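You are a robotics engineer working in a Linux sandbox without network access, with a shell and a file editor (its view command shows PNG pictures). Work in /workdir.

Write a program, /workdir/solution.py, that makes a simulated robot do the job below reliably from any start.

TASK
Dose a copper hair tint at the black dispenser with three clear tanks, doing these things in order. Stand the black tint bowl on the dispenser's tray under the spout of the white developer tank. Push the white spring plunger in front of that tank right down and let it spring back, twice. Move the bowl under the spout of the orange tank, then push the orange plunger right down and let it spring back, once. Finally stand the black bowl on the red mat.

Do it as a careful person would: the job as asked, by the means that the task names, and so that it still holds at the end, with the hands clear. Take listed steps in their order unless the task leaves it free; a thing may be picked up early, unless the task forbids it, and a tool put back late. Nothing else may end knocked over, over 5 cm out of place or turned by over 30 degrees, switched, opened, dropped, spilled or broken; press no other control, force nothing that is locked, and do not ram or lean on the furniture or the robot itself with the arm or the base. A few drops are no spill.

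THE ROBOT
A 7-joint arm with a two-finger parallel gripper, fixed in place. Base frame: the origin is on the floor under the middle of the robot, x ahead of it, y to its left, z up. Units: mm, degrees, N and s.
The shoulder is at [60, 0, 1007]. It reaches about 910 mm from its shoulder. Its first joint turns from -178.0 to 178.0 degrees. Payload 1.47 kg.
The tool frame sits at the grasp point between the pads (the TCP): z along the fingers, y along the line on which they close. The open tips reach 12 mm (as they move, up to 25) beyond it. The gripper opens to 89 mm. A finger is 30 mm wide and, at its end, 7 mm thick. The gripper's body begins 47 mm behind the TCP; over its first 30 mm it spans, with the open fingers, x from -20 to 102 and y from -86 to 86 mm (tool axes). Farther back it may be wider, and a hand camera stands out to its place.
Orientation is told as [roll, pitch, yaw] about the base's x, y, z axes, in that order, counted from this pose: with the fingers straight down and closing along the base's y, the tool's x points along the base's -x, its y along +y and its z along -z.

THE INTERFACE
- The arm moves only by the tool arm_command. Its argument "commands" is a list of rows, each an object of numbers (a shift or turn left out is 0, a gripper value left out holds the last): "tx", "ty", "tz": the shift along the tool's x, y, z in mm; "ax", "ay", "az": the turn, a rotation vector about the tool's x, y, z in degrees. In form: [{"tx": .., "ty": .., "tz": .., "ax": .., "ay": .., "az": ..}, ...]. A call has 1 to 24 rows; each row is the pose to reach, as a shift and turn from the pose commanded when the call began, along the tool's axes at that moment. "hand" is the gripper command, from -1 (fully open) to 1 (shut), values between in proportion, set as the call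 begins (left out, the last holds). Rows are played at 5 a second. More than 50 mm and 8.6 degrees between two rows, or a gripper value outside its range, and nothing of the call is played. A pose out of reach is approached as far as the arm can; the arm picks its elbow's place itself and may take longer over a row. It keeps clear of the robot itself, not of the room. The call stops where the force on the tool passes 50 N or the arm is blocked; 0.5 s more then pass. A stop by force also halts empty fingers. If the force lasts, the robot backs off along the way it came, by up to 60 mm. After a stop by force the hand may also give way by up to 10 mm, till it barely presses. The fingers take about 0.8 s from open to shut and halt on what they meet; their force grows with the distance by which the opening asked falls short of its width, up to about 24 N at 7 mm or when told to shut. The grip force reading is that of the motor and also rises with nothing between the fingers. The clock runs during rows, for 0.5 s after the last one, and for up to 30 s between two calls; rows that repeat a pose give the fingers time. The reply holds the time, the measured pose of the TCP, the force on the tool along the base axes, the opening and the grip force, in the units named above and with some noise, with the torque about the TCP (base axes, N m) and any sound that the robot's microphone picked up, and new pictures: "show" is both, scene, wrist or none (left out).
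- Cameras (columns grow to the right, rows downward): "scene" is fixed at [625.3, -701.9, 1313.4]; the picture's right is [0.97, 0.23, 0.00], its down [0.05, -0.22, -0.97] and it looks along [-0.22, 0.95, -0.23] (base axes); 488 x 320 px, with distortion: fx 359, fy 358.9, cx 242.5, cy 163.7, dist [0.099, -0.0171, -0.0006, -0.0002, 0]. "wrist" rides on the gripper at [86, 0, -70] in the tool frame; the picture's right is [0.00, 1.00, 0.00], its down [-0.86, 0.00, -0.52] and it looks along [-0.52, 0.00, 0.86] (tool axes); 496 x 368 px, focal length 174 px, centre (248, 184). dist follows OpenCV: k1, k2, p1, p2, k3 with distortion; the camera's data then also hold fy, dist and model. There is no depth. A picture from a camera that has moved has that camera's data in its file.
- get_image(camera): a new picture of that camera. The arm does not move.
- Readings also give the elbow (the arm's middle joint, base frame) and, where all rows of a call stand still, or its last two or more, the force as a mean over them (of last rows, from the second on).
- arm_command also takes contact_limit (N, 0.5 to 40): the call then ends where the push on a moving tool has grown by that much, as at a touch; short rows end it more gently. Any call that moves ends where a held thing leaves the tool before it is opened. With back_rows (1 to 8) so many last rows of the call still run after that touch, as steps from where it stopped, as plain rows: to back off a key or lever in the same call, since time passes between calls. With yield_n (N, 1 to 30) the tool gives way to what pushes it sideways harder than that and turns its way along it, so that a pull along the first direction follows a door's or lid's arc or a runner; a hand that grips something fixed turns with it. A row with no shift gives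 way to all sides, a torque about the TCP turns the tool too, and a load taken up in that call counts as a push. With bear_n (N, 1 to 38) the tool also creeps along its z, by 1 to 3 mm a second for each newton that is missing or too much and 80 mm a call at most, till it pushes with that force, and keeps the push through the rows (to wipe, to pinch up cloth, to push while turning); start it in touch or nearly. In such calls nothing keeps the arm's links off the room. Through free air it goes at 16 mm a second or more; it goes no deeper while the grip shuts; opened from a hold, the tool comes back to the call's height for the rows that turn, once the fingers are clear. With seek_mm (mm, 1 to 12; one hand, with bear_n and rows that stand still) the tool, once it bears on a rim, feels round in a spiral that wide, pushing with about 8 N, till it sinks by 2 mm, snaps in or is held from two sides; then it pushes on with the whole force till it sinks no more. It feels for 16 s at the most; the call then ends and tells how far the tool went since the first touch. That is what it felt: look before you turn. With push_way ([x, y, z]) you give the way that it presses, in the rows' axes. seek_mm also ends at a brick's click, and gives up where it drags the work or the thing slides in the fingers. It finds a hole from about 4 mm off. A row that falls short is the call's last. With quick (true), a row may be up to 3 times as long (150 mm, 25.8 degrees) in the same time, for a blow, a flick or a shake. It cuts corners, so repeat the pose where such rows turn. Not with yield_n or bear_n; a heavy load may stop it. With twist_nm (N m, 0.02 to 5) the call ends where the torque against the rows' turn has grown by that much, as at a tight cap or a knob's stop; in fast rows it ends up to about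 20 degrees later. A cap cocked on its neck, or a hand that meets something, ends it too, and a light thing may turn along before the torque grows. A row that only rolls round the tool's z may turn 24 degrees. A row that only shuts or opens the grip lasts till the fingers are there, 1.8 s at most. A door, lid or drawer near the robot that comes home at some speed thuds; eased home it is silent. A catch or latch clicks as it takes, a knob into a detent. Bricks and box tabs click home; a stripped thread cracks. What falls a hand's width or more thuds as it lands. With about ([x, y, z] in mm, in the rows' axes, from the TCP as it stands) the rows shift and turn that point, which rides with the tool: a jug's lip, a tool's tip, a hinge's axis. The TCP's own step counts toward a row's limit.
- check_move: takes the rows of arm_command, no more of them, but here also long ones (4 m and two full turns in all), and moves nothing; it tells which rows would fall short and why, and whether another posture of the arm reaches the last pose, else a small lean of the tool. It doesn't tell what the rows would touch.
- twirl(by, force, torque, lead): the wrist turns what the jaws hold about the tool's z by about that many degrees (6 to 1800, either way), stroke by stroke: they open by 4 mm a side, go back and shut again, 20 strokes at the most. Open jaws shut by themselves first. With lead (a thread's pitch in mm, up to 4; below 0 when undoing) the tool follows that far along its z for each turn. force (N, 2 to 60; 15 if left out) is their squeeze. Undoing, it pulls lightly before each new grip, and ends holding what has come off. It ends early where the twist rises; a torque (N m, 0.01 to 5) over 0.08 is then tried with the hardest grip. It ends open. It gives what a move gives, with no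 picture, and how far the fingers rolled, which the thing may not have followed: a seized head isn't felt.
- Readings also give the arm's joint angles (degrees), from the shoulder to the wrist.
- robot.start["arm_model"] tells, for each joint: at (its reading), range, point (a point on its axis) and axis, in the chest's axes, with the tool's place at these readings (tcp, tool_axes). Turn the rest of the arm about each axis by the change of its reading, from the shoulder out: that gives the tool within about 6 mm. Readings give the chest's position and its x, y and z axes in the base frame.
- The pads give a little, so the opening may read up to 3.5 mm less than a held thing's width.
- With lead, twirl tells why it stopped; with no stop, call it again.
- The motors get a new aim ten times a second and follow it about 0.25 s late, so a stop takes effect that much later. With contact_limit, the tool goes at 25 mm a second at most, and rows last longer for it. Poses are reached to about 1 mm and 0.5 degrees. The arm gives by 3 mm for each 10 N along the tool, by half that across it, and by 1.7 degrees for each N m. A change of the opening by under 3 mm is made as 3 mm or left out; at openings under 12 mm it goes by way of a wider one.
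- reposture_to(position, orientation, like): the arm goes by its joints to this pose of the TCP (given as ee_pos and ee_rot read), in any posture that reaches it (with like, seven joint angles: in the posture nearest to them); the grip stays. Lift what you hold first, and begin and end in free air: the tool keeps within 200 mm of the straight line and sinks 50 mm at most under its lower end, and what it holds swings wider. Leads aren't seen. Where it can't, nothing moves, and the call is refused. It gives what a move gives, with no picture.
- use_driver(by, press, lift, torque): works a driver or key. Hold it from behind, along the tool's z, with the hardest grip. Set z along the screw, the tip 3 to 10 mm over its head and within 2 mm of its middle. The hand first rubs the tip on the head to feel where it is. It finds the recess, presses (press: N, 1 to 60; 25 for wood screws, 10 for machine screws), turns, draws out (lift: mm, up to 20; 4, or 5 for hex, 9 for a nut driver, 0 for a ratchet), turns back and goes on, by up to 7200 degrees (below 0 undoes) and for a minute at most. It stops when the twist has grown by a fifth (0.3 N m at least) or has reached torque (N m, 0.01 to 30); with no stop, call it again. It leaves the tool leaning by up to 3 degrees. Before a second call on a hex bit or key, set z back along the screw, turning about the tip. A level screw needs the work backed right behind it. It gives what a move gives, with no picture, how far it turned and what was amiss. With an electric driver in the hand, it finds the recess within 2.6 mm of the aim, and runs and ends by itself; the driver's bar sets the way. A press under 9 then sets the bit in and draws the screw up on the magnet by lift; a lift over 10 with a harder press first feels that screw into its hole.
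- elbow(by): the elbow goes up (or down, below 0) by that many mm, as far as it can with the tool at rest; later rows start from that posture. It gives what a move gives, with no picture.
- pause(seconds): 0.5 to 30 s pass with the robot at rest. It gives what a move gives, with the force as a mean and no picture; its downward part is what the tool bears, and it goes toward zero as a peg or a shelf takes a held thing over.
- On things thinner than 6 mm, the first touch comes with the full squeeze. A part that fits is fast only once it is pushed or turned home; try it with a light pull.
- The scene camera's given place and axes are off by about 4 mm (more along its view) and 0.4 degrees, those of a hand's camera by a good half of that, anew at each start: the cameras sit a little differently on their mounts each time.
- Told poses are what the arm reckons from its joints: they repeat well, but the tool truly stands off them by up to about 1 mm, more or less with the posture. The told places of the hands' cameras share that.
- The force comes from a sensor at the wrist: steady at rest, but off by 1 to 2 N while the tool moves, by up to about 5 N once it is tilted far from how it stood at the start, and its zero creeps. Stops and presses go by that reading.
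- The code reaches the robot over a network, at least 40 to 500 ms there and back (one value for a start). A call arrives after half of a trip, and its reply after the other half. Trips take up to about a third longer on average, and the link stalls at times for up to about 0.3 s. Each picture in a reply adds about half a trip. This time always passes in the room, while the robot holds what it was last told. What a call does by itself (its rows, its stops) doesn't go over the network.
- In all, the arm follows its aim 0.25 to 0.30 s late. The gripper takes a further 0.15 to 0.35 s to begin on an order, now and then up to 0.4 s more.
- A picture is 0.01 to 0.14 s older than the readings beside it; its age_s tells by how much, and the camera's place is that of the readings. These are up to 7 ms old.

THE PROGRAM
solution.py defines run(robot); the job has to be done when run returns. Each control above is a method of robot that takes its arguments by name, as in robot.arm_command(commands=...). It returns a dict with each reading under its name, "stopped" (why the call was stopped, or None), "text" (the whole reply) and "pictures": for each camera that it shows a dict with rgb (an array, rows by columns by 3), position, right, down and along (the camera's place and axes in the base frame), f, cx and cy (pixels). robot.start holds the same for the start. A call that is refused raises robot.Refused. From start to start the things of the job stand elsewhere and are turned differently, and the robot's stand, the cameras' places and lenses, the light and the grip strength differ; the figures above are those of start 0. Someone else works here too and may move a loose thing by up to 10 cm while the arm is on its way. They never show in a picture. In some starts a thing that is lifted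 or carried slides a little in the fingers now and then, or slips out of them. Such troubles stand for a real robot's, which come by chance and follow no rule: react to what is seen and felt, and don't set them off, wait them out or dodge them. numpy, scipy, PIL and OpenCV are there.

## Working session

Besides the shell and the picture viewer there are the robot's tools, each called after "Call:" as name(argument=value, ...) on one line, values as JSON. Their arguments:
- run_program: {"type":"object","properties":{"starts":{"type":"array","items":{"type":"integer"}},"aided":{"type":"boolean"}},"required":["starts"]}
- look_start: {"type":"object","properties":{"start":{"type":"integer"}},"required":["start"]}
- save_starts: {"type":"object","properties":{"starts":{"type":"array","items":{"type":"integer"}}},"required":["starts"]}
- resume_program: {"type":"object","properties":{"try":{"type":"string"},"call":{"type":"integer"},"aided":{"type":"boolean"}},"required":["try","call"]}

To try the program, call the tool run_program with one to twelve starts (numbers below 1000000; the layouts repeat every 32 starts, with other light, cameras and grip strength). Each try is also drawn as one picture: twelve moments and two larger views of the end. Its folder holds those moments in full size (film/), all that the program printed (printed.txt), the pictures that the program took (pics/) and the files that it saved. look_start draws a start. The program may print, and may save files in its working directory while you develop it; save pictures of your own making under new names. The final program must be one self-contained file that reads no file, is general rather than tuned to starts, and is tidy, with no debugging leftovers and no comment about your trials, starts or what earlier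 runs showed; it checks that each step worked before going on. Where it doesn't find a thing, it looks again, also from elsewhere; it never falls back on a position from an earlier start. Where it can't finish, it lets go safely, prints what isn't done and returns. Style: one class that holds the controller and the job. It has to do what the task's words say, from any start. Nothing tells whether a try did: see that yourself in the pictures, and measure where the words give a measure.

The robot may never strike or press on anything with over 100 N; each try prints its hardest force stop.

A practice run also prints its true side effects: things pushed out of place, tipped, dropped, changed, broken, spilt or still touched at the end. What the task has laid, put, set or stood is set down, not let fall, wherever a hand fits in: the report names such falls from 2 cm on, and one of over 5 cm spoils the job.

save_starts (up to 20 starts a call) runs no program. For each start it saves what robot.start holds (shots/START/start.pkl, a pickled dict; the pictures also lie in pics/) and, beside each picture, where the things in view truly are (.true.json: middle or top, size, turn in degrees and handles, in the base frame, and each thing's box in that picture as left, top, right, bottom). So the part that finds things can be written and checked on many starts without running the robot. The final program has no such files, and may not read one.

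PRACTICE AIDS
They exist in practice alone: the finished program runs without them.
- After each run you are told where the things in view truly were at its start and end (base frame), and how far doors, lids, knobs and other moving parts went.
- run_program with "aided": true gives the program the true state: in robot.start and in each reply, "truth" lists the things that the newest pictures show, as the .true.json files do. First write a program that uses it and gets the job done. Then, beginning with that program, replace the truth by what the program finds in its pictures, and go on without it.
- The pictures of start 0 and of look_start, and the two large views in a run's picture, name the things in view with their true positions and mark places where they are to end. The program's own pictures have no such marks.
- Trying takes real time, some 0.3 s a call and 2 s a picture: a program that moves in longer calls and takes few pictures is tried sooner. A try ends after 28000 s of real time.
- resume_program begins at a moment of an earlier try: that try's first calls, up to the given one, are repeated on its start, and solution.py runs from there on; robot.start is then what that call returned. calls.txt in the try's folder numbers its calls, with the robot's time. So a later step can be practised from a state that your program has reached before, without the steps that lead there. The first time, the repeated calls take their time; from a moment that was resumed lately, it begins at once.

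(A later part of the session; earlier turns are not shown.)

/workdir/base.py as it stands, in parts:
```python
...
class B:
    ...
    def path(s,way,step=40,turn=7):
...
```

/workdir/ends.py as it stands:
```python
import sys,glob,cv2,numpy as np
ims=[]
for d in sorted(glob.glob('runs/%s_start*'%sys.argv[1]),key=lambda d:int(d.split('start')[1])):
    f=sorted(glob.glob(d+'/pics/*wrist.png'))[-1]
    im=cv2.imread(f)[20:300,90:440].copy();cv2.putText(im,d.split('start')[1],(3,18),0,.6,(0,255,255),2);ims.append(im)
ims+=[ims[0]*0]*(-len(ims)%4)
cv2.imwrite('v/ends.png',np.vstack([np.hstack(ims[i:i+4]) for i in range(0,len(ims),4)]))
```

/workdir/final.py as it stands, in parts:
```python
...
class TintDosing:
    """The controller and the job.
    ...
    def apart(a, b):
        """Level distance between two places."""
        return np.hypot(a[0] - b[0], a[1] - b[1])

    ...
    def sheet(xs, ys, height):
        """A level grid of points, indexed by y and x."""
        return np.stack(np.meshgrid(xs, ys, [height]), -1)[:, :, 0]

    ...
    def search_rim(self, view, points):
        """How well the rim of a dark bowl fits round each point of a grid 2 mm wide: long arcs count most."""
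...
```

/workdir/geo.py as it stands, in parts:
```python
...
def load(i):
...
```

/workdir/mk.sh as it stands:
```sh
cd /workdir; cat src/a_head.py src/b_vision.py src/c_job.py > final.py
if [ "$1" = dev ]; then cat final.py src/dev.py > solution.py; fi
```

```bash
cd /workdir; for s in 2058 2022 2035; do echo "--- $s"; grep -v '^   #' runs/011_start$s/log.txt | grep -v '^go\|^disp' | cut -c1-150; done; python ends.py 011
```

```text
--- 2058
fit True [843.2  25.2] -90.00 [ 1.8 -1.1 -1. ]
mat True (array([ 220., -238.], dtype=float32), array([288., 162.]))
bowl rec4 True ['0.87@[  16. -294.]', '0.38@[258. -56.]'] [  15.2 -292.3  880. ] 158 was None None
bowl rec5 True ['0.86@[  16. -294.]', '0.28@[150. -48.]'] [  15.2 -292.8  880. ] 158 was [  15.2 -292.3  880. ] 158
== carry to [  0.  -4. 892.]
bowl rec6 True ['0.81@[  18. -294.]', '0.30@[ 36. -52.]'] [  14.7 -291.5  880. ] 158 was [  15.2 -292.8  880. ] 158
bowl rec7 True ['0.83@[  18. -294.]', '0.30@[ -12. -116.]'] [  16.2 -291.8  880. ] 158 was [  14.7 -291.5  880. ] 158
reach True
bowl rec8 True ['0.17@[ 90. -82.]', '0.68@[-6. -4.]'] [ -4.8  -4.4 892. ] 96 was [ -1.   -4.2 892. ] 98.39661796257631
== press 0 2
FAULT blind
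pressed 0
fit True [843.4  25. ] -90.03 [ 1.4 -1.4 -1.4]
bowl rec11 True ['0.14@[ 150. -106.]', '0.67@[-4. -4.]'] [ -5.   -4.5 892. ] 94 was [ -4.8  -4.4 892. ] 96
bowl rec12 True ['0.14@[ 150. -106.]', '0.68@[-4. -4.]'] [ -5.   -4.4 892. ] 94 was [ -5.   -4.5 892. ] 94
== press 0 2
FAULT blind
stroke True
FAULT blind
pressed 1
fit True [843.3  24.9] -90.02 [ 2.  -0.9 -1.1]
bowl rec15 True ['0.14@[ 152. -104.]', '0.43@[-4. -6.]'] [ -4.1  -9.3 892. ] 98 was [ -5.   -4.4 892. ] 94
bowl rec16 True ['0.14@[ 150. -104.]', '0.42@[-4. -6.]'] [ -4.   -9.6 892. ] 100 was [ -4.1  -9.3 892. ] 98
== press 0 1
FAULT blind
stroke True
pressed 1
== carry to [145.  -4. 892.]
bowl rec17 True ['0.17@[ 86. -82.]', '0.63@[-4. -8.]'] [ -3.8  -6.4 892. ] 98 was [ -4.   -9.6 892. ] 100
bowl rec18 True ['0.14@[ -14. -120.]', '0.58@[-4. -6.]'] [ -3.9  -5.6 892. ] 104 was [ -3.8  -6.4 892. ] 98
reach True
bowl rec19 True ['0.21@[272. -82.]', '0.74@[142.  -8.]'] [142.9  -8.4 892. ] 90 was [145.2  -3.6 892. ] 94.08473508661322
== press 1 1
FAULT blind
pressed 0
fit True [843.6  25. ] -90.07 [ 1.9 -1.2 -1.2]
bowl rec22 True ['0.16@[  92. -108.]', '0.74@[142.  -8.]'] [143.2  -7.  892. ] 88 was [142.9  -8.4 892. ] 90
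bowl rec23 True ['0.16@[  90. -108.]', '0.74@[142.  -6.]'] [143.1  -7.1 892. ] 88 was [143.2  -7.  892. ] 88
== press 1 1
FAULT blind
stroke True
pressed 1
mat True (array([ 220., -238.], dtype=float32), array([288., 162.]))
bowl rec25 True ['0.19@[328. -98.]', '0.73@[142.  -6.]'] [143.1  -7.6 892. ] 88 was [143.1  -7.1 892. ] 88
== carry to [ 219.99995422 -238.          887.        ]
bowl rec26 True ['0.21@[376. -94.]', '0.77@[142.  -8.]'] [142.9  -7.5 892. ] 88 was [143.1  -7.6 892. ] 88
bowl rec27 True ['0.19@[382. -82.]', '0.67@[142.  -8.]'] [143.   -8.3 892. ] 90 was [142.9  -7.5 892. ] 88
reach True
bowl rec28 True ['0.86@[ 220. -238.]', '0.32@[246. -76.]'] [ 221.1 -238.2  887. ] 30 was [ 219.2 -237.   887. ] 30.242542213299508
mat True (array([ 220., -238.], dtype=float32), array([288., 162.]))
bowl rec30 True ['0.90@[ 222. -238.]', '0.36@[264. -56.]'] [ 221.6 -238.3  887. ] 26 was [ 221.1 -238.2  887. ] 30
--- 2022
fit True [ 326.4 -744.2] -179.95 [ 0.5 -1.3  0.5]
mat True (array([ 218., -238.], dtype=float32), array([165., 288.]))
bowl rec4 True ['0.91@[ -22. -274.]', '0.37@[266. -56.]'] [ -23.1 -275.3  880. ] 2 was None None
bowl rec5 True ['0.95@[ -22. -274.]', '0.32@[154. -34.]'] [ -23.4 -275.2  880. ] 2 was [ -23.1 -275.3  880. ] 2
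== carry to [  0.  -4. 892.]
bowl rec6 True ['0.85@[ -22. -276.]', '0.34@[ 232. -106.]'] [ -23.  -275.1  880. ] 4 was [ -23.4 -275.2  880. ] 2
bowl rec7 True ['0.85@[ -22. -278.]', '0.27@[ 134. -118.]'] [ -22.5 -275.9  880. ] 4 was [ -23.  -275.1  880. ] 4
reach True
bowl rec8 True ['0.18@[290. -82.]', '0.75@[ 4. -2.]'] [  4.7  -2.9 892. ] -16 was [  1.8  -4.1 892. ] -15.862094260325245
== press 0 2
FAULT blind
pressed 0
fit True [ 326.4 -744.2] -180.00 [ 0.8 -1.1  0.4]
bowl rec11 True ['0.31@[ 136. -400.]', '0.71@[ 4. -2.]'] [  3.6  -3.3 892. ] -14 was [  4.7  -2.9 892. ] -16
bowl rec12 True ['0.31@[ 136. -400.]', '0.71@[ 4. -2.]'] [  3.6  -3.2 892. ] -16 was [  3.6  -3.3 892. ] -14
== press 0 2
FAULT blind
stroke True
FAULT blind
pressed 1
fit True [ 326.5 -744. ] -179.91 [ 0.4 -1.   0.2]
bowl rec15 True ['0.29@[ 134. -400.]', '0.60@[ 4. -4.]'] [  3.5  -5.  892. ] -16 was [  3.6  -3.2 892. ] -16
bowl rec16 True ['0.29@[ 134. -400.]', '0.63@[ 4. -4.]'] [  3.6  -5.  892. ] -16 was [  3.5  -5.  892. ] -16
== press 0 1
FAULT blind
stroke True
pressed 1
== carry to [145.  -4. 892.]
bowl rec17 True ['0.17@[  14. -102.]', '0.66@[ 4. -4.]'] [  3.   -7.8 892. ] -16 was [  3.6  -5.  892. ] -16
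bowl rec18 True ['0.23@[360. -88.]', '0.64@[ 4. -2.]'] [  4.1  -5.8 892. ] -16 was [  3.   -7.8 892. ] -16
reach True
bowl rec19 True ['0.21@[ 18. -84.]', '0.70@[146.  -6.]'] [145.2  -5.7 892. ] -16 was [145.7  -4.2 892. ] -15.970599300325986
== press 1 1
FAULT blind
pressed 0
fit True [ 326.2 -744.2] -179.93 [ 0.2 -1.2  0.2]
bowl rec22 True ['0.28@[ 160. -400.]', '0.63@[146.  -4.]'] [145.8  -6.1 892. ] -16 was [145.2  -5.7 892. ] -16
bowl rec23 True ['0.28@[ 160. -400.]', '0.65@[146.  -6.]'] [145.8  -6.  892. ] -16 was [145.8  -6.1 892. ] -16
== press 1 1
FAULT blind
stroke True
pressed 1
mat True (array([ 218., -238.], dtype=float32), array([165., 288.]))
bowl rec25 True ['0.30@[ 150. -400.]', '0.59@[144.  -4.]'] [145.4  -5.3 892. ] -14 was [145.8  -6.  892. ] -16
== carry to [ 218.5 -238.   887. ]
bowl rec26 True ['0.20@[ 18. -82.]', '0.69@[146.  -6.]'] [145.8  -6.  892. ] -14 was [145.4  -5.3 892. ] -14
bowl rec27 True ['0.18@[192. -96.]', '0.58@[146.  -4.]'] [146.   -5.4 892. ] -14 was [145.8  -6.  892. ] -14
reach True
bowl rec28 True ['0.86@[ 222. -242.]', '0.33@[242. -80.]'] [ 219.6 -240.6  887. ] -78 was [ 217.7 -238.4  887. ] -74.16263140294052
mat True (array([ 218., -238.], dtype=float32), array([165., 288.]))
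bowl rec30 True ['0.92@[ 222. -240.]', '0.37@[264. -56.]'] [ 220.5 -240.2  887. ] -78 was [ 219.6 -240.6  887. ] -78
--- 2035
fit True [ 424.7 -644.9] -179.96 [-1.1  1.8 -2. ]
mat True (array([ 218., -238.], dtype=float32), array([165., 288.]))
bowl rec4 True ['0.77@[  36. -216.]', '0.45@[264. -56.]'] [  35.8 -217.2  880. ] 2 was None None
bowl rec5 True ['0.90@[  38. -218.]', '0.30@[-10. -66.]'] [  35.6 -217.8  880. ] 2 was [  35.8 -217.2  880. ] 2
== carry to [  0.  -4. 892.]
bowl rec6 True ['0.82@[  38. -220.]', '0.34@[270. -82.]'] [  35.7 -217.4  880. ] 2 was [  35.6 -217.8  880. ] 2
bowl rec7 True ['0.81@[  38. -222.]', '0.35@[ 232. -108.]'] [  36.4 -218.4  880. ] 2 was [  35.7 -217.4  880. ] 2
reach True
bowl rec8 True ['0.25@[360. -94.]', '0.67@[ 2. -2.]'] [  2.2  -3.8 892. ] -28 was [ -0.4  -3.8 892. ] -27.858561095803683
== press 0 2
FAULT blind
pressed 0
fit True [ 424.  -645.1] 179.76 [ 0.6  2.  -1.7]
bowl rec11 True ['0.42@[ 174. -376.]', '0.63@[ 2. -2.]'] [  3.1  -3.1 892. ] -34 was [  2.2  -3.8 892. ] -28
bowl rec12 True ['0.42@[ 174. -376.]', '0.65@[ 2. -2.]'] [  2.8  -2.6 892. ] -34 was [  3.1  -3.1 892. ] -34
== press 0 2
FAULT blind
stroke True
FAULT blind
pressed 1
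fit True [ 424.3 -645.1] 179.90 [-0.2  2.3 -1.6]
bowl rec15 True ['0.43@[ 168. -376.]', '0.49@[ 4. -6.]'] [  4.   -5.2 892. ] -36 was [  2.8  -2.6 892. ] -34
bowl rec16 True ['0.43@[ 168. -376.]', '0.50@[ 4. -6.]'] [  4.3  -5.5 892. ] -36 was [  4.   -5.2 892. ] -36
== press 0 1
FAULT blind
stroke True
pressed 1
== carry to [145.  -4. 892.]
bowl rec17 True ['0.24@[358. -94.]', '0.55@[ 2. -6.]'] [  0.9 -11.8 892. ] -36 was [  4.3  -5.5 892. ] -36
bowl rec18 True ['0.20@[268. -98.]', '0.56@[ 4. -4.]'] [  3.6  -6.4 892. ] -36 was [  0.9 -11.8 892. ] -36
reach True
bowl rec19 True ['0.24@[382. -94.]', '0.63@[146.  -4.]'] [146.4  -4.3 892. ] -46 was [145.9  -4.5 892. ] -45.71754348511234
== press 1 1
FAULT blind
pressed 0
fit True [ 424.3 -645. ] 179.88 [ 0.   1.7 -1.7]
bowl rec22 True ['0.44@[ 168. -378.]', '0.56@[144.  -4.]'] [145.4  -4.9 892. ] -40 was [146.4  -4.3 892. ] -46
bowl rec23 True ['0.44@[ 168. -376.]', '0.57@[144.  -4.]'] [145.2  -5.1 892. ] -36 was [145.4  -4.9 892. ] -40
== press 1 1
FAULT blind
stroke True
pressed 1
mat True (array([ 218., -236.], dtype=float32), array([165., 291.]))
bowl rec25 True ['0.41@[ 176. -380.]', '0.44@[146.  -4.]'] [146.2  -3.8 892. ] -36 was [145.2  -5.1 892. ] -36
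== carry to [ 218.5 -236.5  887. ]
bowl rec26 True ['0.30@[370. -92.]', '0.66@[146.  -2.]'] [146.4  -3.4 892. ] -36 was [146.2  -3.8 892. ] -36
bowl rec27 True ['0.17@[366. -82.]', '0.70@[146.  -4.]'] [146.5  -3.4 892. ] -36 was [146.4  -3.4 892. ] -36
reach True
bowl rec28 True ['0.85@[ 220. -236.]', '0.37@[244. -84.]'] [ 222.  -235.5  887. ] -72 was [ 218.7 -236.1  887. ] -65.75591027291355
mat True (array([ 218., -236.], dtype=float32), array([165., 291.]))
bowl rec30 True ['0.91@[ 222. -238.]', '0.44@[264. -54.]'] [ 223.  -236.7  887. ] -72 was [ 222.  -235.5  887. ] -72
```

View /workdir/v/ends.png

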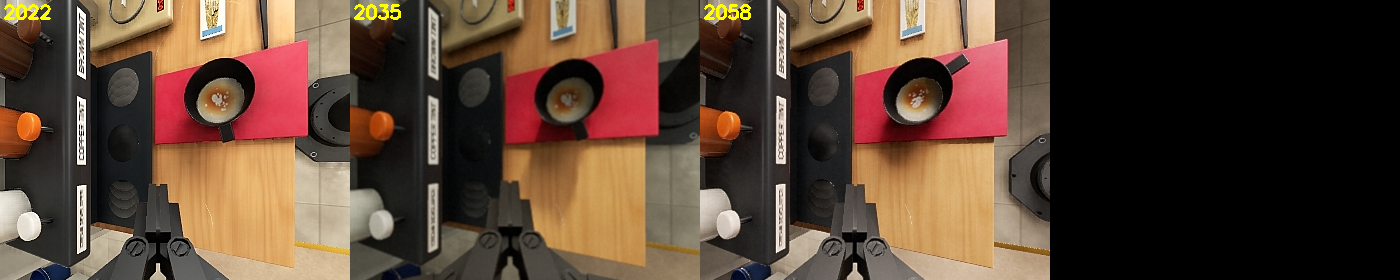

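```bash
cd /workdir; cat > t_rival.py <<'E'
import pickle,sys,glob,numpy as np
from multiprocessing import Pool
sys.path.insert(0,'.')
import final
def one(f):
    r=pickle.load(open(f,'rb'))
    if r['tag']!='bowl' or r['bowl'] is None: return None
    j=final.TintDosing.__new__(final.TintDosing); j.station=r['station']; j.trim=r['trim']
    P=[];M=[]
    for level,near,far in ((883,-400,-80),(892,-130,40)):
        pts=j.sheet(np.arange(-200,480,2),np.arange(near-64,far+64,2),level+50)
        M.append(j.search_rim(r['v'],pts)[32:-32,32:-32].ravel()); P.append(pts[32:-32,32:-32].reshape(-1,3))
    P=np.concatenate(P);M=np.concatenate(M)
    d=j.apart(P.T,r['bowl'])
    far=d>30; on=far&(P[:,1]>=-360)
    return f,M[d<12].max(),M[far].max(),P[far][M[far].argmax()][:2],M[on].max(),P[on][M[on].argmax()][:2]
fs=sorted(glob.glob('runs/01[01]_start*/rec*.pkl')+glob.glob('runs/00[78]_start*/rec*.pkl'))
with Pool(4) as p: R=[x for x in p.map(one,fs,8) if x]
print(len(R))
print('top rivals all'); [print('%s true %.2f rival %.2f %s | on counter %.2f %s'%x) for x in sorted(R,key=lambda x:-x[2])[:10]]
print('top rivals on the counter'); [print('%s true %.2f rival %.2f %s | on counter %.2f %s'%x) for x in sorted(R,key=lambda x:-x[4])[:8]]
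print('least margin'); [print('%s true %.2f rival %.2f %s | on counter %.2f %s'%x) for x in sorted(R,key=lambda x:x[1]-x[2])[:12]]
E
nproc; timeout 560 python t_rival.py
```

```text
2
565
top rivals all
runs/010_start1041/rec013.pkl true 0.58 rival 0.49 [ 42 -60] | on counter 0.49 [ 42 -60]
runs/007_start76/rec011.pkl true 0.58 rival 0.48 [ 44 -62] | on counter 0.48 [ 44 -62]
runs/007_start76/rec013.pkl true 0.42 rival 0.47 [ 24 -54] | on counter 0.47 [ 24 -54]
runs/010_start1041/rec016.pkl true 0.41 rival 0.47 [ 10 -46] | on counter 0.47 [ 10 -46]
runs/010_start1020/rec009.pkl true 0.72 rival 0.46 [232 -48] | on counter 0.46 [232 -48]
runs/010_start1019/rec005.pkl true 0.94 rival 0.46 [252 -54] | on counter 0.46 [252 -54]
runs/010_start1020/rec010.pkl true 0.52 rival 0.46 [232 -50] | on counter 0.46 [232 -50]
runs/010_start1022/rec009.pkl true 0.72 rival 0.45 [230 -50] | on counter 0.45 [230 -50]
runs/007_start77/rec009.pkl true 0.56 rival 0.45 [218 -60] | on counter 0.45 [218 -60]
runs/007_start77/rec005.pkl true 0.93 rival 0.45 [252 -56] | on counter 0.45 [252 -56]
top rivals on the counter
runs/010_start1041/rec013.pkl true 0.58 rival 0.49 [ 42 -60] | on counter 0.49 [ 42 -60]
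runs/007_start76/rec011.pkl true 0.58 rival 0.48 [ 44 -62] | on counter 0.48 [ 44 -62]
runs/007_start76/rec013.pkl true 0.42 rival 0.47 [ 24 -54] | on counter 0.47 [ 24 -54]
runs/010_start1041/rec016.pkl true 0.41 rival 0.47 [ 10 -46] | on counter 0.47 [ 10 -46]
runs/010_start1020/rec009.pkl true 0.72 rival 0.46 [232 -48] | on counter 0.46 [232 -48]
runs/010_start1019/rec005.pkl true 0.94 rival 0.46 [252 -54] | on counter 0.46 [252 -54]
runs/010_start1020/rec010.pkl true 0.52 rival 0.46 [232 -50] | on counter 0.46 [232 -50]
runs/010_start1022/rec009.pkl true 0.72 rival 0.45 [230 -50] | on counter 0.45 [230 -50]
least margin
runs/008_start85/rec013.pkl true 0.33 rival 0.43 [262 -50] | on counter 0.43 [262 -50]
runs/010_start1041/rec016.pkl true 0.41 rival 0.47 [ 10 -46] | on counter 0.47 [ 10 -46]
runs/007_start76/rec013.pkl true 0.42 rival 0.47 [ 24 -54] | on counter 0.47 [ 24 -54]
runs/010_start1030/rec014.pkl true 0.41 rival 0.41 [254 -50] | on counter 0.41 [254 -50]
runs/011_start2035/rec025.pkl true 0.44 rival 0.44 [264 -54] | on counter 0.44 [264 -54]
runs/008_start84/rec013.pkl true 0.44 rival 0.43 [  8 -46] | on counter 0.43 [  8 -46]
runs/010_start1021/rec010.pkl true 0.48 rival 0.43 [236 -46] | on counter 0.43 [236 -46]
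runs/008_start86/rec009.pkl true 0.49 rival 0.43 [216 -56] | on counter 0.43 [216 -56]
runs/011_start2035/rec015.pkl true 0.49 rival 0.43 [ 168 -376] | on counter 0.39 [ -2 -56]
runs/010_start1020/rec016.pkl true 0.50 rival 0.44 [266 -56] | on counter 0.44 [266 -56]
runs/011_start2035/rec016.pkl true 0.50 rival 0.43 [ 168 -376] | on counter 0.38 [ -2 -56]
runs/008_start88/rec011.pkl true 0.49 rival 0.43 [ 50 -24] | on counter 0.43 [ 50 -24]
```

```bash
cd /workdir; sh mk.sh; cp final.py solution.py; python -c "import ast,sys;t=ast.parse(open('solution.py').read());print([type(n).__name__ for n in t.body])"; grep -n "open(\|pickle\|truth\|log(" solution.py; wc -l solution.py; md5sum solution.py
```

```text
['Expr', 'ImportFrom', 'Import', 'Import', 'ImportFrom', 'ImportFrom', 'ImportFrom', 'Assign', 'ClassDef', 'FunctionDef']
826 solution.py
74a4815f56ea7643b3067644a2525504  solution.py
```

Call:
run_program(starts=[320000,320001,320002,320003,320004,320005,320007,320008,320009,320011,320013,320014])

```text
start 320000: the program ran to its end; ended at 219 s after 99 calls; force stops 0; side effects: none; picture: runs/012_start320000/film.png
truly, at the start (base frame, mm): tint bowl middle [357.0, 122.0, 905.0], turned 150.0 degrees; tray under the cream developer spout top [580.0, 333.0, 892.0], turned -45.0 degrees; cream developer pump middle [580.0, 333.0, 1113.0], slid to -0.0 (shut 0.0, open 22.0); tray under the copper tint spout top [682.0, 230.0, 892.0], turned -45.0 degrees; copper tint pump middle [682.0, 230.0, 1113.0], slid to -0.0 (shut 0.0, open 22.0); heat mat middle [568.0, 10.0, 883.0], turned -45.0 degrees
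truly, at the end (base frame, mm): tint bowl middle [559.0, 20.0, 912.0], turned 122.0 degrees; tray under the cream developer spout top [580.0, 333.0, 892.0], turned -45.0 degrees; cream developer pump middle [580.0, 333.0, 1113.0], slid to -0.0 (shut 0.0, open 22.0); tray under the copper tint spout top [682.0, 230.0, 892.0], turned -45.0 degrees; copper tint pump middle [682.0, 230.0, 1113.0], slid to -0.0 (shut 0.0, open 22.0); heat mat middle [568.0, 10.0, 883.0], turned -45.0 degrees; brown tint pump middle [785.0, 128.0, 1113.0], slid to -0.0 (shut 0.0, open 22.0); tint dispenser middle [707.0, 255.0, 1072.0], turned -45.0 degrees
truly, parts that move: cream developer pump slides from 0 (shut) to 22 (open) mm: -0 at the start, -0 to 22 on the way, -0 at the end; copper tint pump slides from 0 (shut) to 22 (open) mm: -0 at the start, -0 to 22 on the way, -0 at the end; brown tint pump slides from 0 (shut) to 22 (open) mm: -0 at the start, -0 to -0 on the way, -0 at the end; tinting chest first drawer slides from 0 (shut) to 376 (open) mm: 0 at the start, 0 to 0 on the way, 0 at the end; tint mixer paddle turns from 0 (shut) to 360 (open) degrees: -0 at the start, -0 to -0 on the way, -0 at the end; tint mixer head slides from 0 (shut) to 105 (open) mm: -0 at the start, -0 to -0 on the way, -0 at the end; tinting chest second drawer slides from 0 (shut) to 376 (open) mm: 0 at the start, 0 to 0 on the way, 0 at the end; tint mixer start button slides from 0 (shut) to 2 (open) mm: -0 at the start, -0 to -0 on the way, -0 at the end
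The tint is dosed and the bowl stands on the mat.

start 320001: the program ran to its end; ended at 204 s after 93 calls; force stops 0; side effects: none; picture: runs/012_start320001/film.png
truly, at the start (base frame, mm): tint bowl middle [372.0, -364.0, 905.0], turned 116.0 degrees; tray under the cream developer spout top [645.0, -375.0, 892.0], turned -90.0 degrees; cream developer pump middle [645.0, -375.0, 1113.0], slid to -0.0 (shut 0.0, open 22.0); tray under the copper tint spout top [645.0, -520.0, 892.0], turned -90.0 degrees; copper tint pump middle [645.0, -520.0, 1113.0], slid to -0.0 (shut 0.0, open 22.0); heat mat middle [409.0, -595.0, 883.0], turned -90.0 degrees
truly, at the end (base frame, mm): tint bowl middle [417.0, -585.0, 912.0], turned 55.0 degrees; tray under the cream developer spout top [645.0, -375.0, 892.0], turned -90.0 degrees; cream developer pump middle [645.0, -375.0, 1113.0], slid to -0.0 (shut 0.0, open 22.0); tray under the copper tint spout top [645.0, -520.0, 892.0], turned -90.0 degrees; copper tint pump middle [645.0, -520.0, 1113.0], slid to -0.0 (shut 0.0, open 22.0); heat mat middle [409.0, -595.0, 883.0], turned -90.0 degrees; brown tint pump middle [645.0, -665.0, 1113.0], slid to -0.0 (shut 0.0, open 22.0); tint dispenser middle [680.0, -520.0, 1072.0], turned -90.0 degrees
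truly, parts that move: cream developer pump slides from 0 (shut) to 22 (open) mm: -0 at the start, -0 to 22 on the way, -0 at the end; copper tint pump slides from 0 (shut) to 22 (open) mm: -0 at the start, -0 to 22 on the way, -0 at the end; brown tint pump slides from 0 (shut) to 22 (open) mm: -0 at the start, -0 to -0 on the way, -0 at the end; tinting chest first drawer slides from 0 (shut) to 376 (open) mm: 0 at the start, 0 to 0 on the way, 0 at the end; tint mixer paddle turns from 0 (shut) to 360 (open) degrees: -0 at the start, -0 to -0 on the way, -0 at the end; tint mixer head slides from 0 (shut) to 105 (open) mm: -0 at the start, -0 to -0 on the way, -0 at the end; tint mixer start button slides from 0 (shut) to 2 (open) mm: -0 at the start, -0 to -0 on the way, -0 at the end
The tint is dosed and the bowl stands on the mat.

start 320002: the program ran to its end; ended at 237 s after 100 calls; force stops 0; side effects: none; picture: runs/012_start320002/film.png
truly, at the start (base frame, mm): tint bowl middle [235.0, 401.0, 905.0], turned 85.0 degrees; tray under the cream developer spout top [225.0, 695.0, 892.0], turned 0.0 degrees; cream developer pump middle [225.0, 695.0, 1113.0], slid to -0.0 (shut 0.0, open 22.0); tray under the copper tint spout top [370.0, 695.0, 892.0], turned 0.0 degrees; copper tint pump middle [370.0, 695.0, 1113.0], slid to -0.0 (shut 0.0, open 22.0); heat mat middle [445.0, 459.0, 883.0], turned 0.0 degrees
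truly, at the end (base frame, mm): tint bowl middle [458.0, 457.0, 912.0], turned -1.0 degrees; tray under the cream developer spout top [225.0, 695.0, 892.0], turned 0.0 degrees; cream developer pump middle [225.0, 695.0, 1113.0], slid to -0.0 (shut 0.0, open 22.0); tray under the copper tint spout top [370.0, 695.0, 892.0], turned 0.0 degrees; copper tint pump middle [370.0, 695.0, 1113.0], slid to -0.0 (shut 0.0, open 22.0); heat mat middle [445.0, 459.0, 883.0], turned 0.0 degrees; brown tint pump middle [515.0, 695.0, 1113.0], slid to -0.0 (shut 0.0, open 22.0); tint dispenser middle [370.0, 730.0, 1072.0], turned 0.0 degrees
truly, parts that move: cream developer pump slides from 0 (shut) to 22 (open) mm: -0 at the start, -0 to 22 on the way, -0 at the end; copper tint pump slides from 0 (shut) to 22 (open) mm: -0 at the start, -0 to 22 on the way, -0 at the end; brown tint pump slides from 0 (shut) to 22 (open) mm: -0 at the start, -0 to -0 on the way, -0 at the end; tinting chest first drawer slides from 0 (shut) to 376 (open) mm: 0 at the start, 0 to 0 on the way, 0 at the end; tint mixer paddle turns from 0 (shut) to 360 (open) degrees: -0 at the start, -0 to -0 on the way, -0 at the end; tint mixer head slides from 0 (shut) to 105 (open) mm: -0 at the start, -0 to -0 on the way, -0 at the end; tinting chest second drawer slides from 0 (shut) to 376 (open) mm: 0 at the start, 0 to 0 on the way, 0 at the end; tint mixer start button slides from 0 (shut) to 2 (open) mm: -0 at the start, -0 to -0 on the way, -0 at the end
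The tint is dosed and the bowl stands on the mat.

start 320003: the program ran to its end; ended at 227 s after 102 calls; force stops 0; side effects: none; picture: runs/012_start320003/film.png
truly, at the start (base frame, mm): tint bowl middle [452.0, -353.0, 905.0], turned -9.0 degrees; tray under the cream developer spout top [475.0, -595.0, 892.0], turned 180.0 degrees; cream developer pump middle [475.0, -595.0, 1113.0], slid to -0.0 (shut 0.0, open 22.0); tray under the copper tint spout top [330.0, -595.0, 892.0], turned 180.0 degrees; copper tint pump middle [330.0, -595.0, 1113.0], slid to -0.0 (shut 0.0, open 22.0); heat mat middle [255.0, -359.0, 883.0], turned 180.0 degrees; tint mixer head middle [-20.0, -603.0, 1040.0], slid to -0.0 (shut 0.0, open 105.0); brown tint pump middle [185.0, -595.0, 1113.0], slid to -0.0 (shut 0.0, open 22.0); tint brush middle [70.0, -280.0, 884.0], turned -177.0 degrees; tint mixer start button middle [-75.0, -480.0, 906.0], slid to -0.0 (shut 0.0, open 2.0); test strand tile middle [70.0, -370.0, 883.0], turned 180.0 degrees; tint bowl middle [-205.0, -330.0, 905.0], turned 180.0 degrees; tint mixer paddle middle [-20.0, -570.0, 946.0], turned to -0.0 degrees (shut 0.0, open 360.0); tint mixer middle [-20.0, -580.0, 1027.0], turned 180.0 degrees
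truly, at the end (base frame, mm): tint bowl middle [259.0, -371.0, 912.0], turned -80.0 degrees; tray under the cream developer spout top [475.0, -595.0, 892.0], turned 180.0 degrees; cream developer pump middle [475.0, -595.0, 1113.0], slid to -0.0 (shut 0.0, open 22.0); tray under the copper tint spout top [330.0, -595.0, 892.0], turned 180.0 degrees; copper tint pump middle [330.0, -595.0, 1113.0], slid to -0.0 (shut 0.0, open 22.0); heat mat middle [255.0, -359.0, 883.0], turned 180.0 degrees; brown tint pump middle [185.0, -595.0, 1113.0], slid to -0.0 (shut 0.0, open 22.0); tint dispenser middle [330.0, -630.0, 1072.0], turned 180.0 degrees
truly, parts that move: cream developer pump slides from 0 (shut) to 22 (open) mm: -0 at the start, -0 to 22 on the way, -0 at the end; copper tint pump slides from 0 (shut) to 22 (open) mm: -0 at the start, -0 to 22 on the way, -0 at the end; tint mixer head slides from 0 (shut) to 105 (open) mm: -0 at the start, -0 to -0 on the way, -0 at the end; brown tint pump slides from 0 (shut) to 22 (open) mm: -0 at the start, -0 to -0 on the way, -0 at the end; tint mixer start button slides from 0 (shut) to 2 (open) mm: -0 at the start, -0 to -0 on the way, -0 at the end; tint mixer paddle turns from 0 (shut) to 360 (open) degrees: -0 at the start, -0 to -0 on the way, -0 at the end; tinting chest first drawer slides from 0 (shut) to 376 (open) mm: 0 at the start, 0 to 0 on the way, 0 at the end; tinting chest second drawer slides from 0 (shut) to 376 (open) mm: 0 at the start, 0 to 0 on the way, 0 at the end
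The tint is dosed and the bowl stands on the mat.

start 320004: the program ran to its end; ended at 252 s after 95 calls; force stops 0; side effects: none; picture: runs/012_start320004/film.png
truly, at the start (base frame, mm): tint bowl middle [181.0, -356.0, 905.0], turned -82.0 degrees; tray under the cream developer spout top [225.0, -645.0, 892.0], turned 180.0 degrees; cream developer pump middle [225.0, -645.0, 1113.0], slid to -0.0 (shut 0.0, open 22.0); tray under the copper tint spout top [80.0, -645.0, 892.0], turned 180.0 degrees; copper tint pump middle [80.0, -645.0, 1113.0], slid to -0.0 (shut 0.0, open 22.0); heat mat middle [5.0, -409.0, 883.0], turned 180.0 degrees; brown tint pump middle [-65.0, -645.0, 1113.0], slid to -0.0 (shut 0.0, open 22.0); tint brush middle [-180.0, -329.0, 884.0], turned -177.0 degrees
truly, at the end (base frame, mm): tint bowl middle [-7.0, -406.0, 912.0], turned 177.0 degrees; tray under the cream developer spout top [225.0, -645.0, 892.0], turned 180.0 degrees; cream developer pump middle [225.0, -645.0, 1113.0], slid to -0.0 (shut 0.0, open 22.0); tray under the copper tint spout top [80.0, -645.0, 892.0], turned 180.0 degrees; copper tint pump middle [80.0, -645.0, 1113.0], slid to -0.0 (shut 0.0, open 22.0); heat mat middle [5.0, -409.0, 883.0], turned 180.0 degrees; brown tint pump middle [-65.0, -645.0, 1113.0], slid to -0.0 (shut 0.0, open 22.0); tint dispenser middle [80.0, -680.0, 1072.0], turned 180.0 degrees
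truly, parts that move: cream developer pump slides from 0 (shut) to 22 (open) mm: -0 at the start, -0 to 22 on the way, -0 at the end; copper tint pump slides from 0 (shut) to 22 (open) mm: -0 at the start, -0 to 22 on the way, -0 at the end; brown tint pump slides from 0 (shut) to 22 (open) mm: -0 at the start, -0 to -0 on the way, -0 at the end; tinting chest first drawer slides from 0 (shut) to 376 (open) mm: 0 at the start, 0 to 0 on the way, 0 at the end; tint mixer head slides from 0 (shut) to 105 (open) mm: -0 at the start, -0 to -0 on the way, -0 at the end; tint mixer paddle turns from 0 (shut) to 360 (open) degrees: -0 at the start, -0 to -0 on the way, -0 at the end; tint mixer start button slides from 0 (shut) to 2 (open) mm: -0 at the start, -0 to -0 on the way, -0 at the end
The tint is dosed and the bowl stands on the mat.

start 320005: the program ran to its end; ended at 217 s after 98 calls; force stops 0; side effects: none; picture: runs/012_start320005/film.png
truly, at the start (base frame, mm): tint bowl middle [257.0, -324.0, 905.0], turned -86.0 degrees; tray under the cream developer spout top [495.0, -325.0, 892.0], turned -90.0 degrees; cream developer pump middle [495.0, -325.0, 1113.0], slid to -0.0 (shut 0.0, open 22.0); tray under the copper tint spout top [495.0, -470.0, 892.0], turned -90.0 degrees; copper tint pump middle [495.0, -470.0, 1113.0], slid to -0.0 (shut 0.0, open 22.0); heat mat middle [259.0, -545.0, 883.0], turned -90.0 degrees
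truly, at the end (base frame, mm): tint bowl middle [249.0, -554.0, 912.0], turned -126.0 degrees; tray under the cream developer spout top [495.0, -325.0, 892.0], turned -90.0 degrees; cream developer pump middle [495.0, -325.0, 1113.0], slid to -0.0 (shut 0.0, open 22.0); tray under the copper tint spout top [495.0, -470.0, 892.0], turned -90.0 degrees; copper tint pump middle [495.0, -470.0, 1113.0], slid to -0.0 (shut 0.0, open 22.0); heat mat middle [259.0, -545.0, 883.0], turned -90.0 degrees; brown tint pump middle [495.0, -615.0, 1113.0], slid to -0.0 (shut 0.0, open 22.0); tint dispenser middle [530.0, -470.0, 1072.0], turned -90.0 degrees
truly, parts that move: cream developer pump slides from 0 (shut) to 22 (open) mm: -0 at the start, -0 to 22 on the way, -0 at the end; copper tint pump slides from 0 (shut) to 22 (open) mm: -0 at the start, -0 to 22 on the way, -0 at the end; brown tint pump slides from 0 (shut) to 22 (open) mm: -0 at the start, -0 to -0 on the way, -0 at the end; tinting chest first drawer slides from 0 (shut) to 376 (open) mm: 0 at the start, 0 to 0 on the way, 0 at the end; tint mixer paddle turns from 0 (shut) to 360 (open) degrees: -0 at the start, -0 to -0 on the way, -0 at the end; tint mixer head slides from 0 (shut) to 105 (open) mm: -0 at the start, -0 to -0 on the way, -0 at the end
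The tint is dosed and the bowl stands on the mat.

start 320007: the program ran to its end; ended at 226 s after 99 calls; force stops 0; side effects: none; picture: runs/012_start320007/film.png
truly, at the start (base frame, mm): tint bowl middle [360.0, -255.0, 905.0], turned -85.0 degrees; tray under the cream developer spout top [595.0, -275.0, 892.0], turned -90.0 degrees; cream developer pump middle [595.0, -275.0, 1113.0], slid to -0.0 (shut 0.0, open 22.0); tray under the copper tint spout top [595.0, -420.0, 892.0], turned -90.0 degrees; copper tint pump middle [595.0, -420.0, 1113.0], slid to -0.0 (shut 0.0, open 22.0); heat mat middle [359.0, -495.0, 883.0], turned -90.0 degrees
truly, at the end (base frame, mm): tint bowl middle [354.0, -507.0, 912.0], turned -119.0 degrees; tray under the cream developer spout top [595.0, -275.0, 892.0], turned -90.0 degrees; cream developer pump middle [595.0, -275.0, 1113.0], slid to -0.0 (shut 0.0, open 22.0); tray under the copper tint spout top [595.0, -420.0, 892.0], turned -90.0 degrees; copper tint pump middle [595.0, -420.0, 1113.0], slid to -0.0 (shut 0.0, open 22.0); heat mat middle [359.0, -495.0, 883.0], turned -90.0 degrees; brown tint pump middle [595.0, -565.0, 1113.0], slid to -0.0 (shut 0.0, open 22.0); tint dispenser middle [630.0, -420.0, 1072.0], turned -90.0 degrees; test strand tile middle [370.0, -680.0, 883.0], turned -90.0 degrees
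truly, parts that move: cream developer pump slides from 0 (shut) to 22 (open) mm: -0 at the start, -0 to 22 on the way, -0 at the end; copper tint pump slides from 0 (shut) to 22 (open) mm: -0 at the start, -0 to 22 on the way, -0 at the end; brown tint pump slides from 0 (shut) to 22 (open) mm: -0 at the start, -0 to -0 on the way, -0 at the end; tinting chest first drawer slides from 0 (shut) to 376 (open) mm: 0 at the start, 0 to 0 on the way, 0 at the end; tint mixer paddle turns from 0 (shut) to 360 (open) degrees: -0 at the start, -0 to -0 on the way, -0 at the end; tint mixer head slides from 0 (shut) to 105 (open) mm: -0 at the start, -0 to -0 on the way, -0 at the end; tinting chest second drawer slides from 0 (shut) to 376 (open) mm: 0 at the start, 0 to 0 on the way, 0 at the end; tint mixer start button slides from 0 (shut) to 2 (open) mm: -0 at the start, -0 to -0 on the way, -0 at the end
The tint is dosed and the bowl stands on the mat.

start 320008: the program ran to its end; ended at 224 s after 105 calls; force stops 0; side effects: none; picture: runs/012_start320008/film.png
truly, at the start (base frame, mm): tint bowl middle [258.0, 325.0, 905.0], turned -79.0 degrees; tray under the cream developer spout top [275.0, 595.0, 892.0], turned 0.0 degrees; cream developer pump middle [275.0, 595.0, 1113.0], slid to -0.0 (shut 0.0, open 22.0); tray under the copper tint spout top [420.0, 595.0, 892.0], turned 0.0 degrees; copper tint pump middle [420.0, 595.0, 1113.0], slid to -0.0 (shut 0.0, open 22.0); heat mat middle [495.0, 359.0, 883.0], turned 0.0 degrees
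truly, at the end (base frame, mm): tint bowl middle [494.0, 347.0, 912.0], turned -88.0 degrees; tray under the cream developer spout top [275.0, 595.0, 892.0], turned 0.0 degrees; cream developer pump middle [275.0, 595.0, 1113.0], slid to -0.0 (shut 0.0, open 22.0); tray under the copper tint spout top [420.0, 595.0, 892.0], turned 0.0 degrees; copper tint pump middle [420.0, 595.0, 1113.0], slid to -0.0 (shut 0.0, open 22.0); heat mat middle [495.0, 359.0, 883.0], turned 0.0 degrees; brown tint pump middle [565.0, 595.0, 1113.0], slid to -0.0 (shut 0.0, open 22.0); tint dispenser middle [420.0, 630.0, 1072.0], turned 0.0 degrees
truly, parts that move: cream developer pump slides from 0 (shut) to 22 (open) mm: -0 at the start, -0 to 22 on the way, -0 at the end; copper tint pump slides from 0 (shut) to 22 (open) mm: -0 at the start, -0 to 22 on the way, -0 at the end; brown tint pump slides from 0 (shut) to 22 (open) mm: -0 at the start, -0 to -0 on the way, -0 at the end; tinting chest first drawer slides from 0 (shut) to 376 (open) mm: 0 at the start, 0 to 0 on the way, 0 at the end; tint mixer head slides from 0 (shut) to 105 (open) mm: -0 at the start, -0 to -0 on the way, -0 at the end; tint mixer paddle turns from 0 (shut) to 360 (open) degrees: -0 at the start, -0 to -0 on the way, -0 at the end; tinting chest second drawer slides from 0 (shut) to 376 (open) mm: 0 at the start, 0 to 0 on the way, 0 at the end; tint mixer start button slides from 0 (shut) to 2 (open) mm: -0 at the start, -0 to -0 on the way, -0 at the end
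The tint is dosed and the bowl stands on the mat.

start 320009: the program ran to its end; ended at 260 s after 114 calls; force stops 0; side effects: none; picture: runs/012_start320009/film.png
truly, at the start (base frame, mm): tint bowl middle [299.0, 210.0, 905.0], turned 114.0 degrees; tray under the cream developer spout top [509.0, 403.0, 892.0], turned -45.0 degrees; cream developer pump middle [509.0, 403.0, 1113.0], slid to -0.0 (shut 0.0, open 22.0); tray under the copper tint spout top [612.0, 301.0, 892.0], turned -45.0 degrees; copper tint pump middle [612.0, 301.0, 1113.0], slid to -0.0 (shut 0.0, open 22.0); heat mat middle [498.0, 81.0, 883.0], turned -45.0 degrees; brown tint pump middle [714.0, 198.0, 1113.0], slid to -0.0 (shut 0.0, open 22.0)
truly, at the end (base frame, mm): tint bowl middle [496.0, 94.0, 912.0], turned 78.0 degrees; tray under the cream developer spout top [509.0, 403.0, 892.0], turned -45.0 degrees; cream developer pump middle [509.0, 403.0, 1113.0], slid to -0.0 (shut 0.0, open 22.0); tray under the copper tint spout top [612.0, 301.0, 892.0], turned -45.0 degrees; copper tint pump middle [612.0, 301.0, 1113.0], slid to -0.0 (shut 0.0, open 22.0); heat mat middle [498.0, 81.0, 883.0], turned -45.0 degrees; brown tint pump middle [714.0, 198.0, 1113.0], slid to -0.0 (shut 0.0, open 22.0); tint dispenser middle [636.0, 326.0, 1072.0], turned -45.0 degrees
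truly, parts that move: cream developer pump slides from 0 (shut) to 22 (open) mm: -0 at the start, -0 to 22 on the way, -0 at the end; copper tint pump slides from 0 (shut) to 22 (open) mm: -0 at the start, -0 to 22 on the way, -0 at the end; brown tint pump slides from 0 (shut) to 22 (open) mm: -0 at the start, -0 to -0 on the way, -0 at the end; tinting chest first drawer slides from 0 (shut) to 376 (open) mm: 0 at the start, 0 to 0 on the way, 0 at the end; tint mixer paddle turns from 0 (shut) to 360 (open) degrees: -0 at the start, -0 to -0 on the way, -0 at the end; tint mixer head slides from 0 (shut) to 105 (open) mm: -0 at the start, -0 to -0 on the way, -0 at the end; tinting chest second drawer slides from 0 (shut) to 376 (open) mm: 0 at the start, 0 to 0 on the way, 0 at the end; tint mixer start button slides from 0 (shut) to 2 (open) mm: -0 at the start, -0 to -0 on the way, -0 at the end
The tint is dosed and the bowl stands on the mat.

start 320011: the program ran to its end; ended at 273 s after 105 calls; force stops 0; side effects: none; picture: runs/012_start320011/film.png
truly, at the start (base frame, mm): tint bowl middle [422.0, 74.0, 905.0], turned -45.0 degrees; tray under the cream developer spout top [650.0, 262.0, 892.0], turned -45.0 degrees; cream developer pump middle [650.0, 262.0, 1113.0], slid to -0.0 (shut 0.0, open 22.0); tray under the copper tint spout top [753.0, 159.0, 892.0], turned -45.0 degrees; copper tint pump middle [753.0, 159.0, 1113.0], slid to -0.0 (shut 0.0, open 22.0); heat mat middle [639.0, -61.0, 883.0], turned -45.0 degrees
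truly, at the end (base frame, mm): tint bowl middle [637.0, -78.0, 912.0], turned -88.0 degrees; tray under the cream developer spout top [650.0, 262.0, 892.0], turned -45.0 degrees; cream developer pump middle [650.0, 262.0, 1113.0], slid to -0.0 (shut 0.0, open 22.0); tray under the copper tint spout top [753.0, 159.0, 892.0], turned -45.0 degrees; copper tint pump middle [753.0, 159.0, 1113.0], slid to -0.0 (shut 0.0, open 22.0); heat mat middle [639.0, -61.0, 883.0], turned -45.0 degrees; brown tint pump middle [856.0, 57.0, 1113.0], slid to -0.0 (shut 0.0, open 22.0); tint dispenser middle [778.0, 184.0, 1072.0], turned -45.0 degrees
truly, parts that move: cream developer pump slides from 0 (shut) to 22 (open) mm: -0 at the start, -0 to 22 on the way, -0 at the end; copper tint pump slides from 0 (shut) to 22 (open) mm: -0 at the start, -0 to 22 on the way, -0 at the end; brown tint pump slides from 0 (shut) to 22 (open) mm: -0 at the start, -0 to -0 on the way, -0 at the end; tinting chest first drawer slides from 0 (shut) to 376 (open) mm: 0 at the start, 0 to 0 on the way, 0 at the end; tint mixer head slides from 0 (shut) to 105 (open) mm: -0 at the start, -0 to -0 on the way, -0 at the end; tint mixer paddle turns from 0 (shut) to 360 (open) degrees: -0 at the start, -0 to -0 on the way, -0 at the end; tinting chest second drawer slides from 0 (shut) to 376 (open) mm: 0 at the start, 0 to 0 on the way, 0 at the end; tint mixer start button slides from 0 (shut) to 2 (open) mm: -0 at the start, -0 to -0 on the way, -0 at the end
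The tint is dosed and the bowl stands on the mat.

start 320013: the program ran to its end; ended at 227 s after 104 calls; force stops 0; side effects: none; picture: runs/012_start320013/film.png
truly, at the start (base frame, mm): tint bowl middle [314.0, 383.0, 905.0], turned -113.0 degrees; tray under the cream developer spout top [275.0, 645.0, 892.0], turned 0.0 degrees; cream developer pump middle [275.0, 645.0, 1113.0], slid to -0.0 (shut 0.0, open 22.0); tray under the copper tint spout top [420.0, 645.0, 892.0], turned 0.0 degrees; copper tint pump middle [420.0, 645.0, 1113.0], slid to -0.0 (shut 0.0, open 22.0); heat mat middle [495.0, 409.0, 883.0], turned 0.0 degrees
truly, at the end (base frame, mm): tint bowl middle [499.0, 394.0, 912.0], turned -74.0 degrees; tray under the cream developer spout top [275.0, 645.0, 892.0], turned 0.0 degrees; cream developer pump middle [275.0, 645.0, 1113.0], slid to -0.0 (shut 0.0, open 22.0); tray under the copper tint spout top [420.0, 645.0, 892.0], turned 0.0 degrees; copper tint pump middle [420.0, 645.0, 1113.0], slid to -0.0 (shut 0.0, open 22.0); heat mat middle [495.0, 409.0, 883.0], turned 0.0 degrees; brown tint pump middle [565.0, 645.0, 1113.0], slid to -0.0 (shut 0.0, open 22.0); tint dispenser middle [420.0, 680.0, 1072.0], turned 0.0 degrees; test strand tile middle [680.0, 420.0, 883.0], turned 0.0 degrees
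truly, parts that move: cream developer pump slides from 0 (shut) to 22 (open) mm: -0 at the start, -0 to 22 on the way, -0 at the end; copper tint pump slides from 0 (shut) to 22 (open) mm: -0 at the start, -0 to 22 on the way, -0 at the end; brown tint pump slides from 0 (shut) to 22 (open) mm: -0 at the start, -0 to -0 on the way, -0 at the end; tinting chest first drawer slides from 0 (shut) to 376 (open) mm: 0 at the start, 0 to 0 on the way, 0 at the end; tint mixer paddle turns from 0 (shut) to 360 (open) degrees: -0 at the start, -0 to -0 on the way, -0 at the end; tint mixer head slides from 0 (shut) to 105 (open) mm: -0 at the start, -0 to -0 on the way, -0 at the end; tinting chest second drawer slides from 0 (shut) to 376 (open) mm: 0 at the start, 0 to 0 on the way, 0 at the end; tint mixer start button slides from 0 (shut) to 2 (open) mm: -0 at the start, -0 to -0 on the way, -0 at the end
The tint is dosed and the bowl stands on the mat.

start 320014: the program ran to its end; ended at 213 s after 95 calls; force stops 0; side effects: none; picture: runs/012_start320014/film.png
truly, at the start (base frame, mm): tint bowl middle [342.0, -403.0, 905.0], turned 151.0 degrees; tray under the cream developer spout top [325.0, -645.0, 892.0], turned 180.0 degrees; cream developer pump middle [325.0, -645.0, 1113.0], slid to -0.0 (shut 0.0, open 22.0); tray under the copper tint spout top [180.0, -645.0, 892.0], turned 180.0 degrees; copper tint pump middle [180.0, -645.0, 1113.0], slid to -0.0 (shut 0.0, open 22.0); heat mat middle [105.0, -409.0, 883.0], turned 180.0 degrees; brown tint pump middle [35.0, -645.0, 1113.0], slid to -0.0 (shut 0.0, open 22.0); tint brush middle [-80.0, -329.0, 884.0], turned -177.0 degrees; test strand tile middle [-80.0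, -420.0, 883.0], turned 180.0 degrees
truly, at the end (base frame, mm): tint bowl middle [92.0, -405.0, 912.0], turned 179.0 degrees; tray under the cream developer spout top [325.0, -645.0, 892.0], turned 180.0 degrees; cream developer pump middle [325.0, -645.0, 1113.0], slid to -0.0 (shut 0.0, open 22.0); tray under the copper tint spout top [180.0, -645.0, 892.0], turned 180.0 degrees; copper tint pump middle [180.0, -645.0, 1113.0], slid to -0.0 (shut 0.0, open 22.0); heat mat middle [105.0, -409.0, 883.0], turned 180.0 degrees; brown tint pump middle [35.0, -645.0, 1113.0], slid to -0.0 (shut 0.0, open 22.0); tint dispenser middle [180.0, -680.0, 1072.0], turned 180.0 degrees; test strand tile middle [-80.0, -420.0, 883.0], turned 180.0 degrees
truly, parts that move: cream developer pump slides from 0 (shut) to 22 (open) mm: -0 at the start, -0 to 22 on the way, -0 at the end; copper tint pump slides from 0 (shut) to 22 (open) mm: -0 at the start, -0 to 22 on the way, -0 at the end; brown tint pump slides from 0 (shut) to 22 (open) mm: -0 at the start, -0 to -0 on the way, -0 at the end; tinting chest first drawer slides from 0 (shut) to 376 (open) mm: 0 at the start, 0 to 0 on the way, 0 at the end; tint mixer paddle turns from 0 (shut) to 360 (open) degrees: -0 at the start, -0 to -0 on the way, -0 at the end; tint mixer head slides from 0 (shut) to 105 (open) mm: -0 at the start, -0 to -0 on the way, -0 at the end; tinting chest second drawer slides from 0 (shut) to 376 (open) mm: 0 at the start, 0 to 0 on the way, 0 at the end; tint mixer start button slides from 0 (shut) to 2 (open) mm: -0 at the start, -0 to -0 on the way, -0 at the end
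The tint is dosed and the bowl stands on the mat.
```

```bash
cd /workdir; python ends.py 012; head -40 runs/012_start320009/calls.txt | cut -c1-220; wc -l runs/012_start320009/calls.txt; ls runs/012_start320009/pics | head -50
```

```text
1 0.8 s arm_command
2 4.4 s arm_command
3 6.8 s reposture_to
4 8.9 s reposture_to
5 11.1 s reposture_to
6 13.2 s reposture_to
7 14.2 s arm_command
8 16.8 s reposture_to
9 18.9 s reposture_to
10 21.0 s reposture_to
11 23.1 s reposture_to
12 24.0 s arm_command
13 33.5 s reposture_to
14 36.0 s arm_command
15 36.9 s arm_command
16 39.9 s arm_command
17 40.8 s arm_command
18 44.9 s arm_command
19 47.5 s arm_command
20 49.2 s arm_command
21 52.8 s arm_command
22 58.9 s arm_command
23 60.6 s arm_command
24 63.1 s arm_command
25 64.8 s arm_command
26 67.2 s arm_command
27 68.1 s arm_command
28 71.5 s arm_command
29 74.0 s reposture_to
30 75.6 s reposture_to
31 76.5 s arm_command
32 78.8 s arm_command
33 80.6 s arm_command
34 83.0 s arm_command
35 84.3 s arm_command
36 85.6 s arm_command
37 88.5 s arm_command
38 90.3 s arm_command
39 91.2 s arm_command
40 93.6 s arm_command
114 runs/012_start320009/calls.txt
000_scene.json
000_scene.png
000_wrist.json
000_wrist.png
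001_scene.json
001_scene.png
001_wrist.json
001_wrist.png
009_wrist.json
009_wrist.png
015_wrist.json
015_wrist.png
020_wrist.json
020_wrist.png
023_wrist.json
023_wrist.png
037_wrist.json
037_wrist.png
042_wrist.json
042_wrist.png
053_wrist.json
053_wrist.png
067_wrist.json
067_wrist.png
070_wrist.json
070_wrist.png
081_wrist.json
081_wrist.png
084_wrist.json
084_wrist.png
086_wrist.json
086_wrist.png
098_wrist.json
098_wrist.png
105_wrist.json
105_wrist.png
116_wrist.json
116_wrist.png
123_wrist.json
123_wrist.png
126_wrist.json
126_wrist.png
137_wrist.json
137_wrist.png
144_wrist.json
144_wrist.png
```

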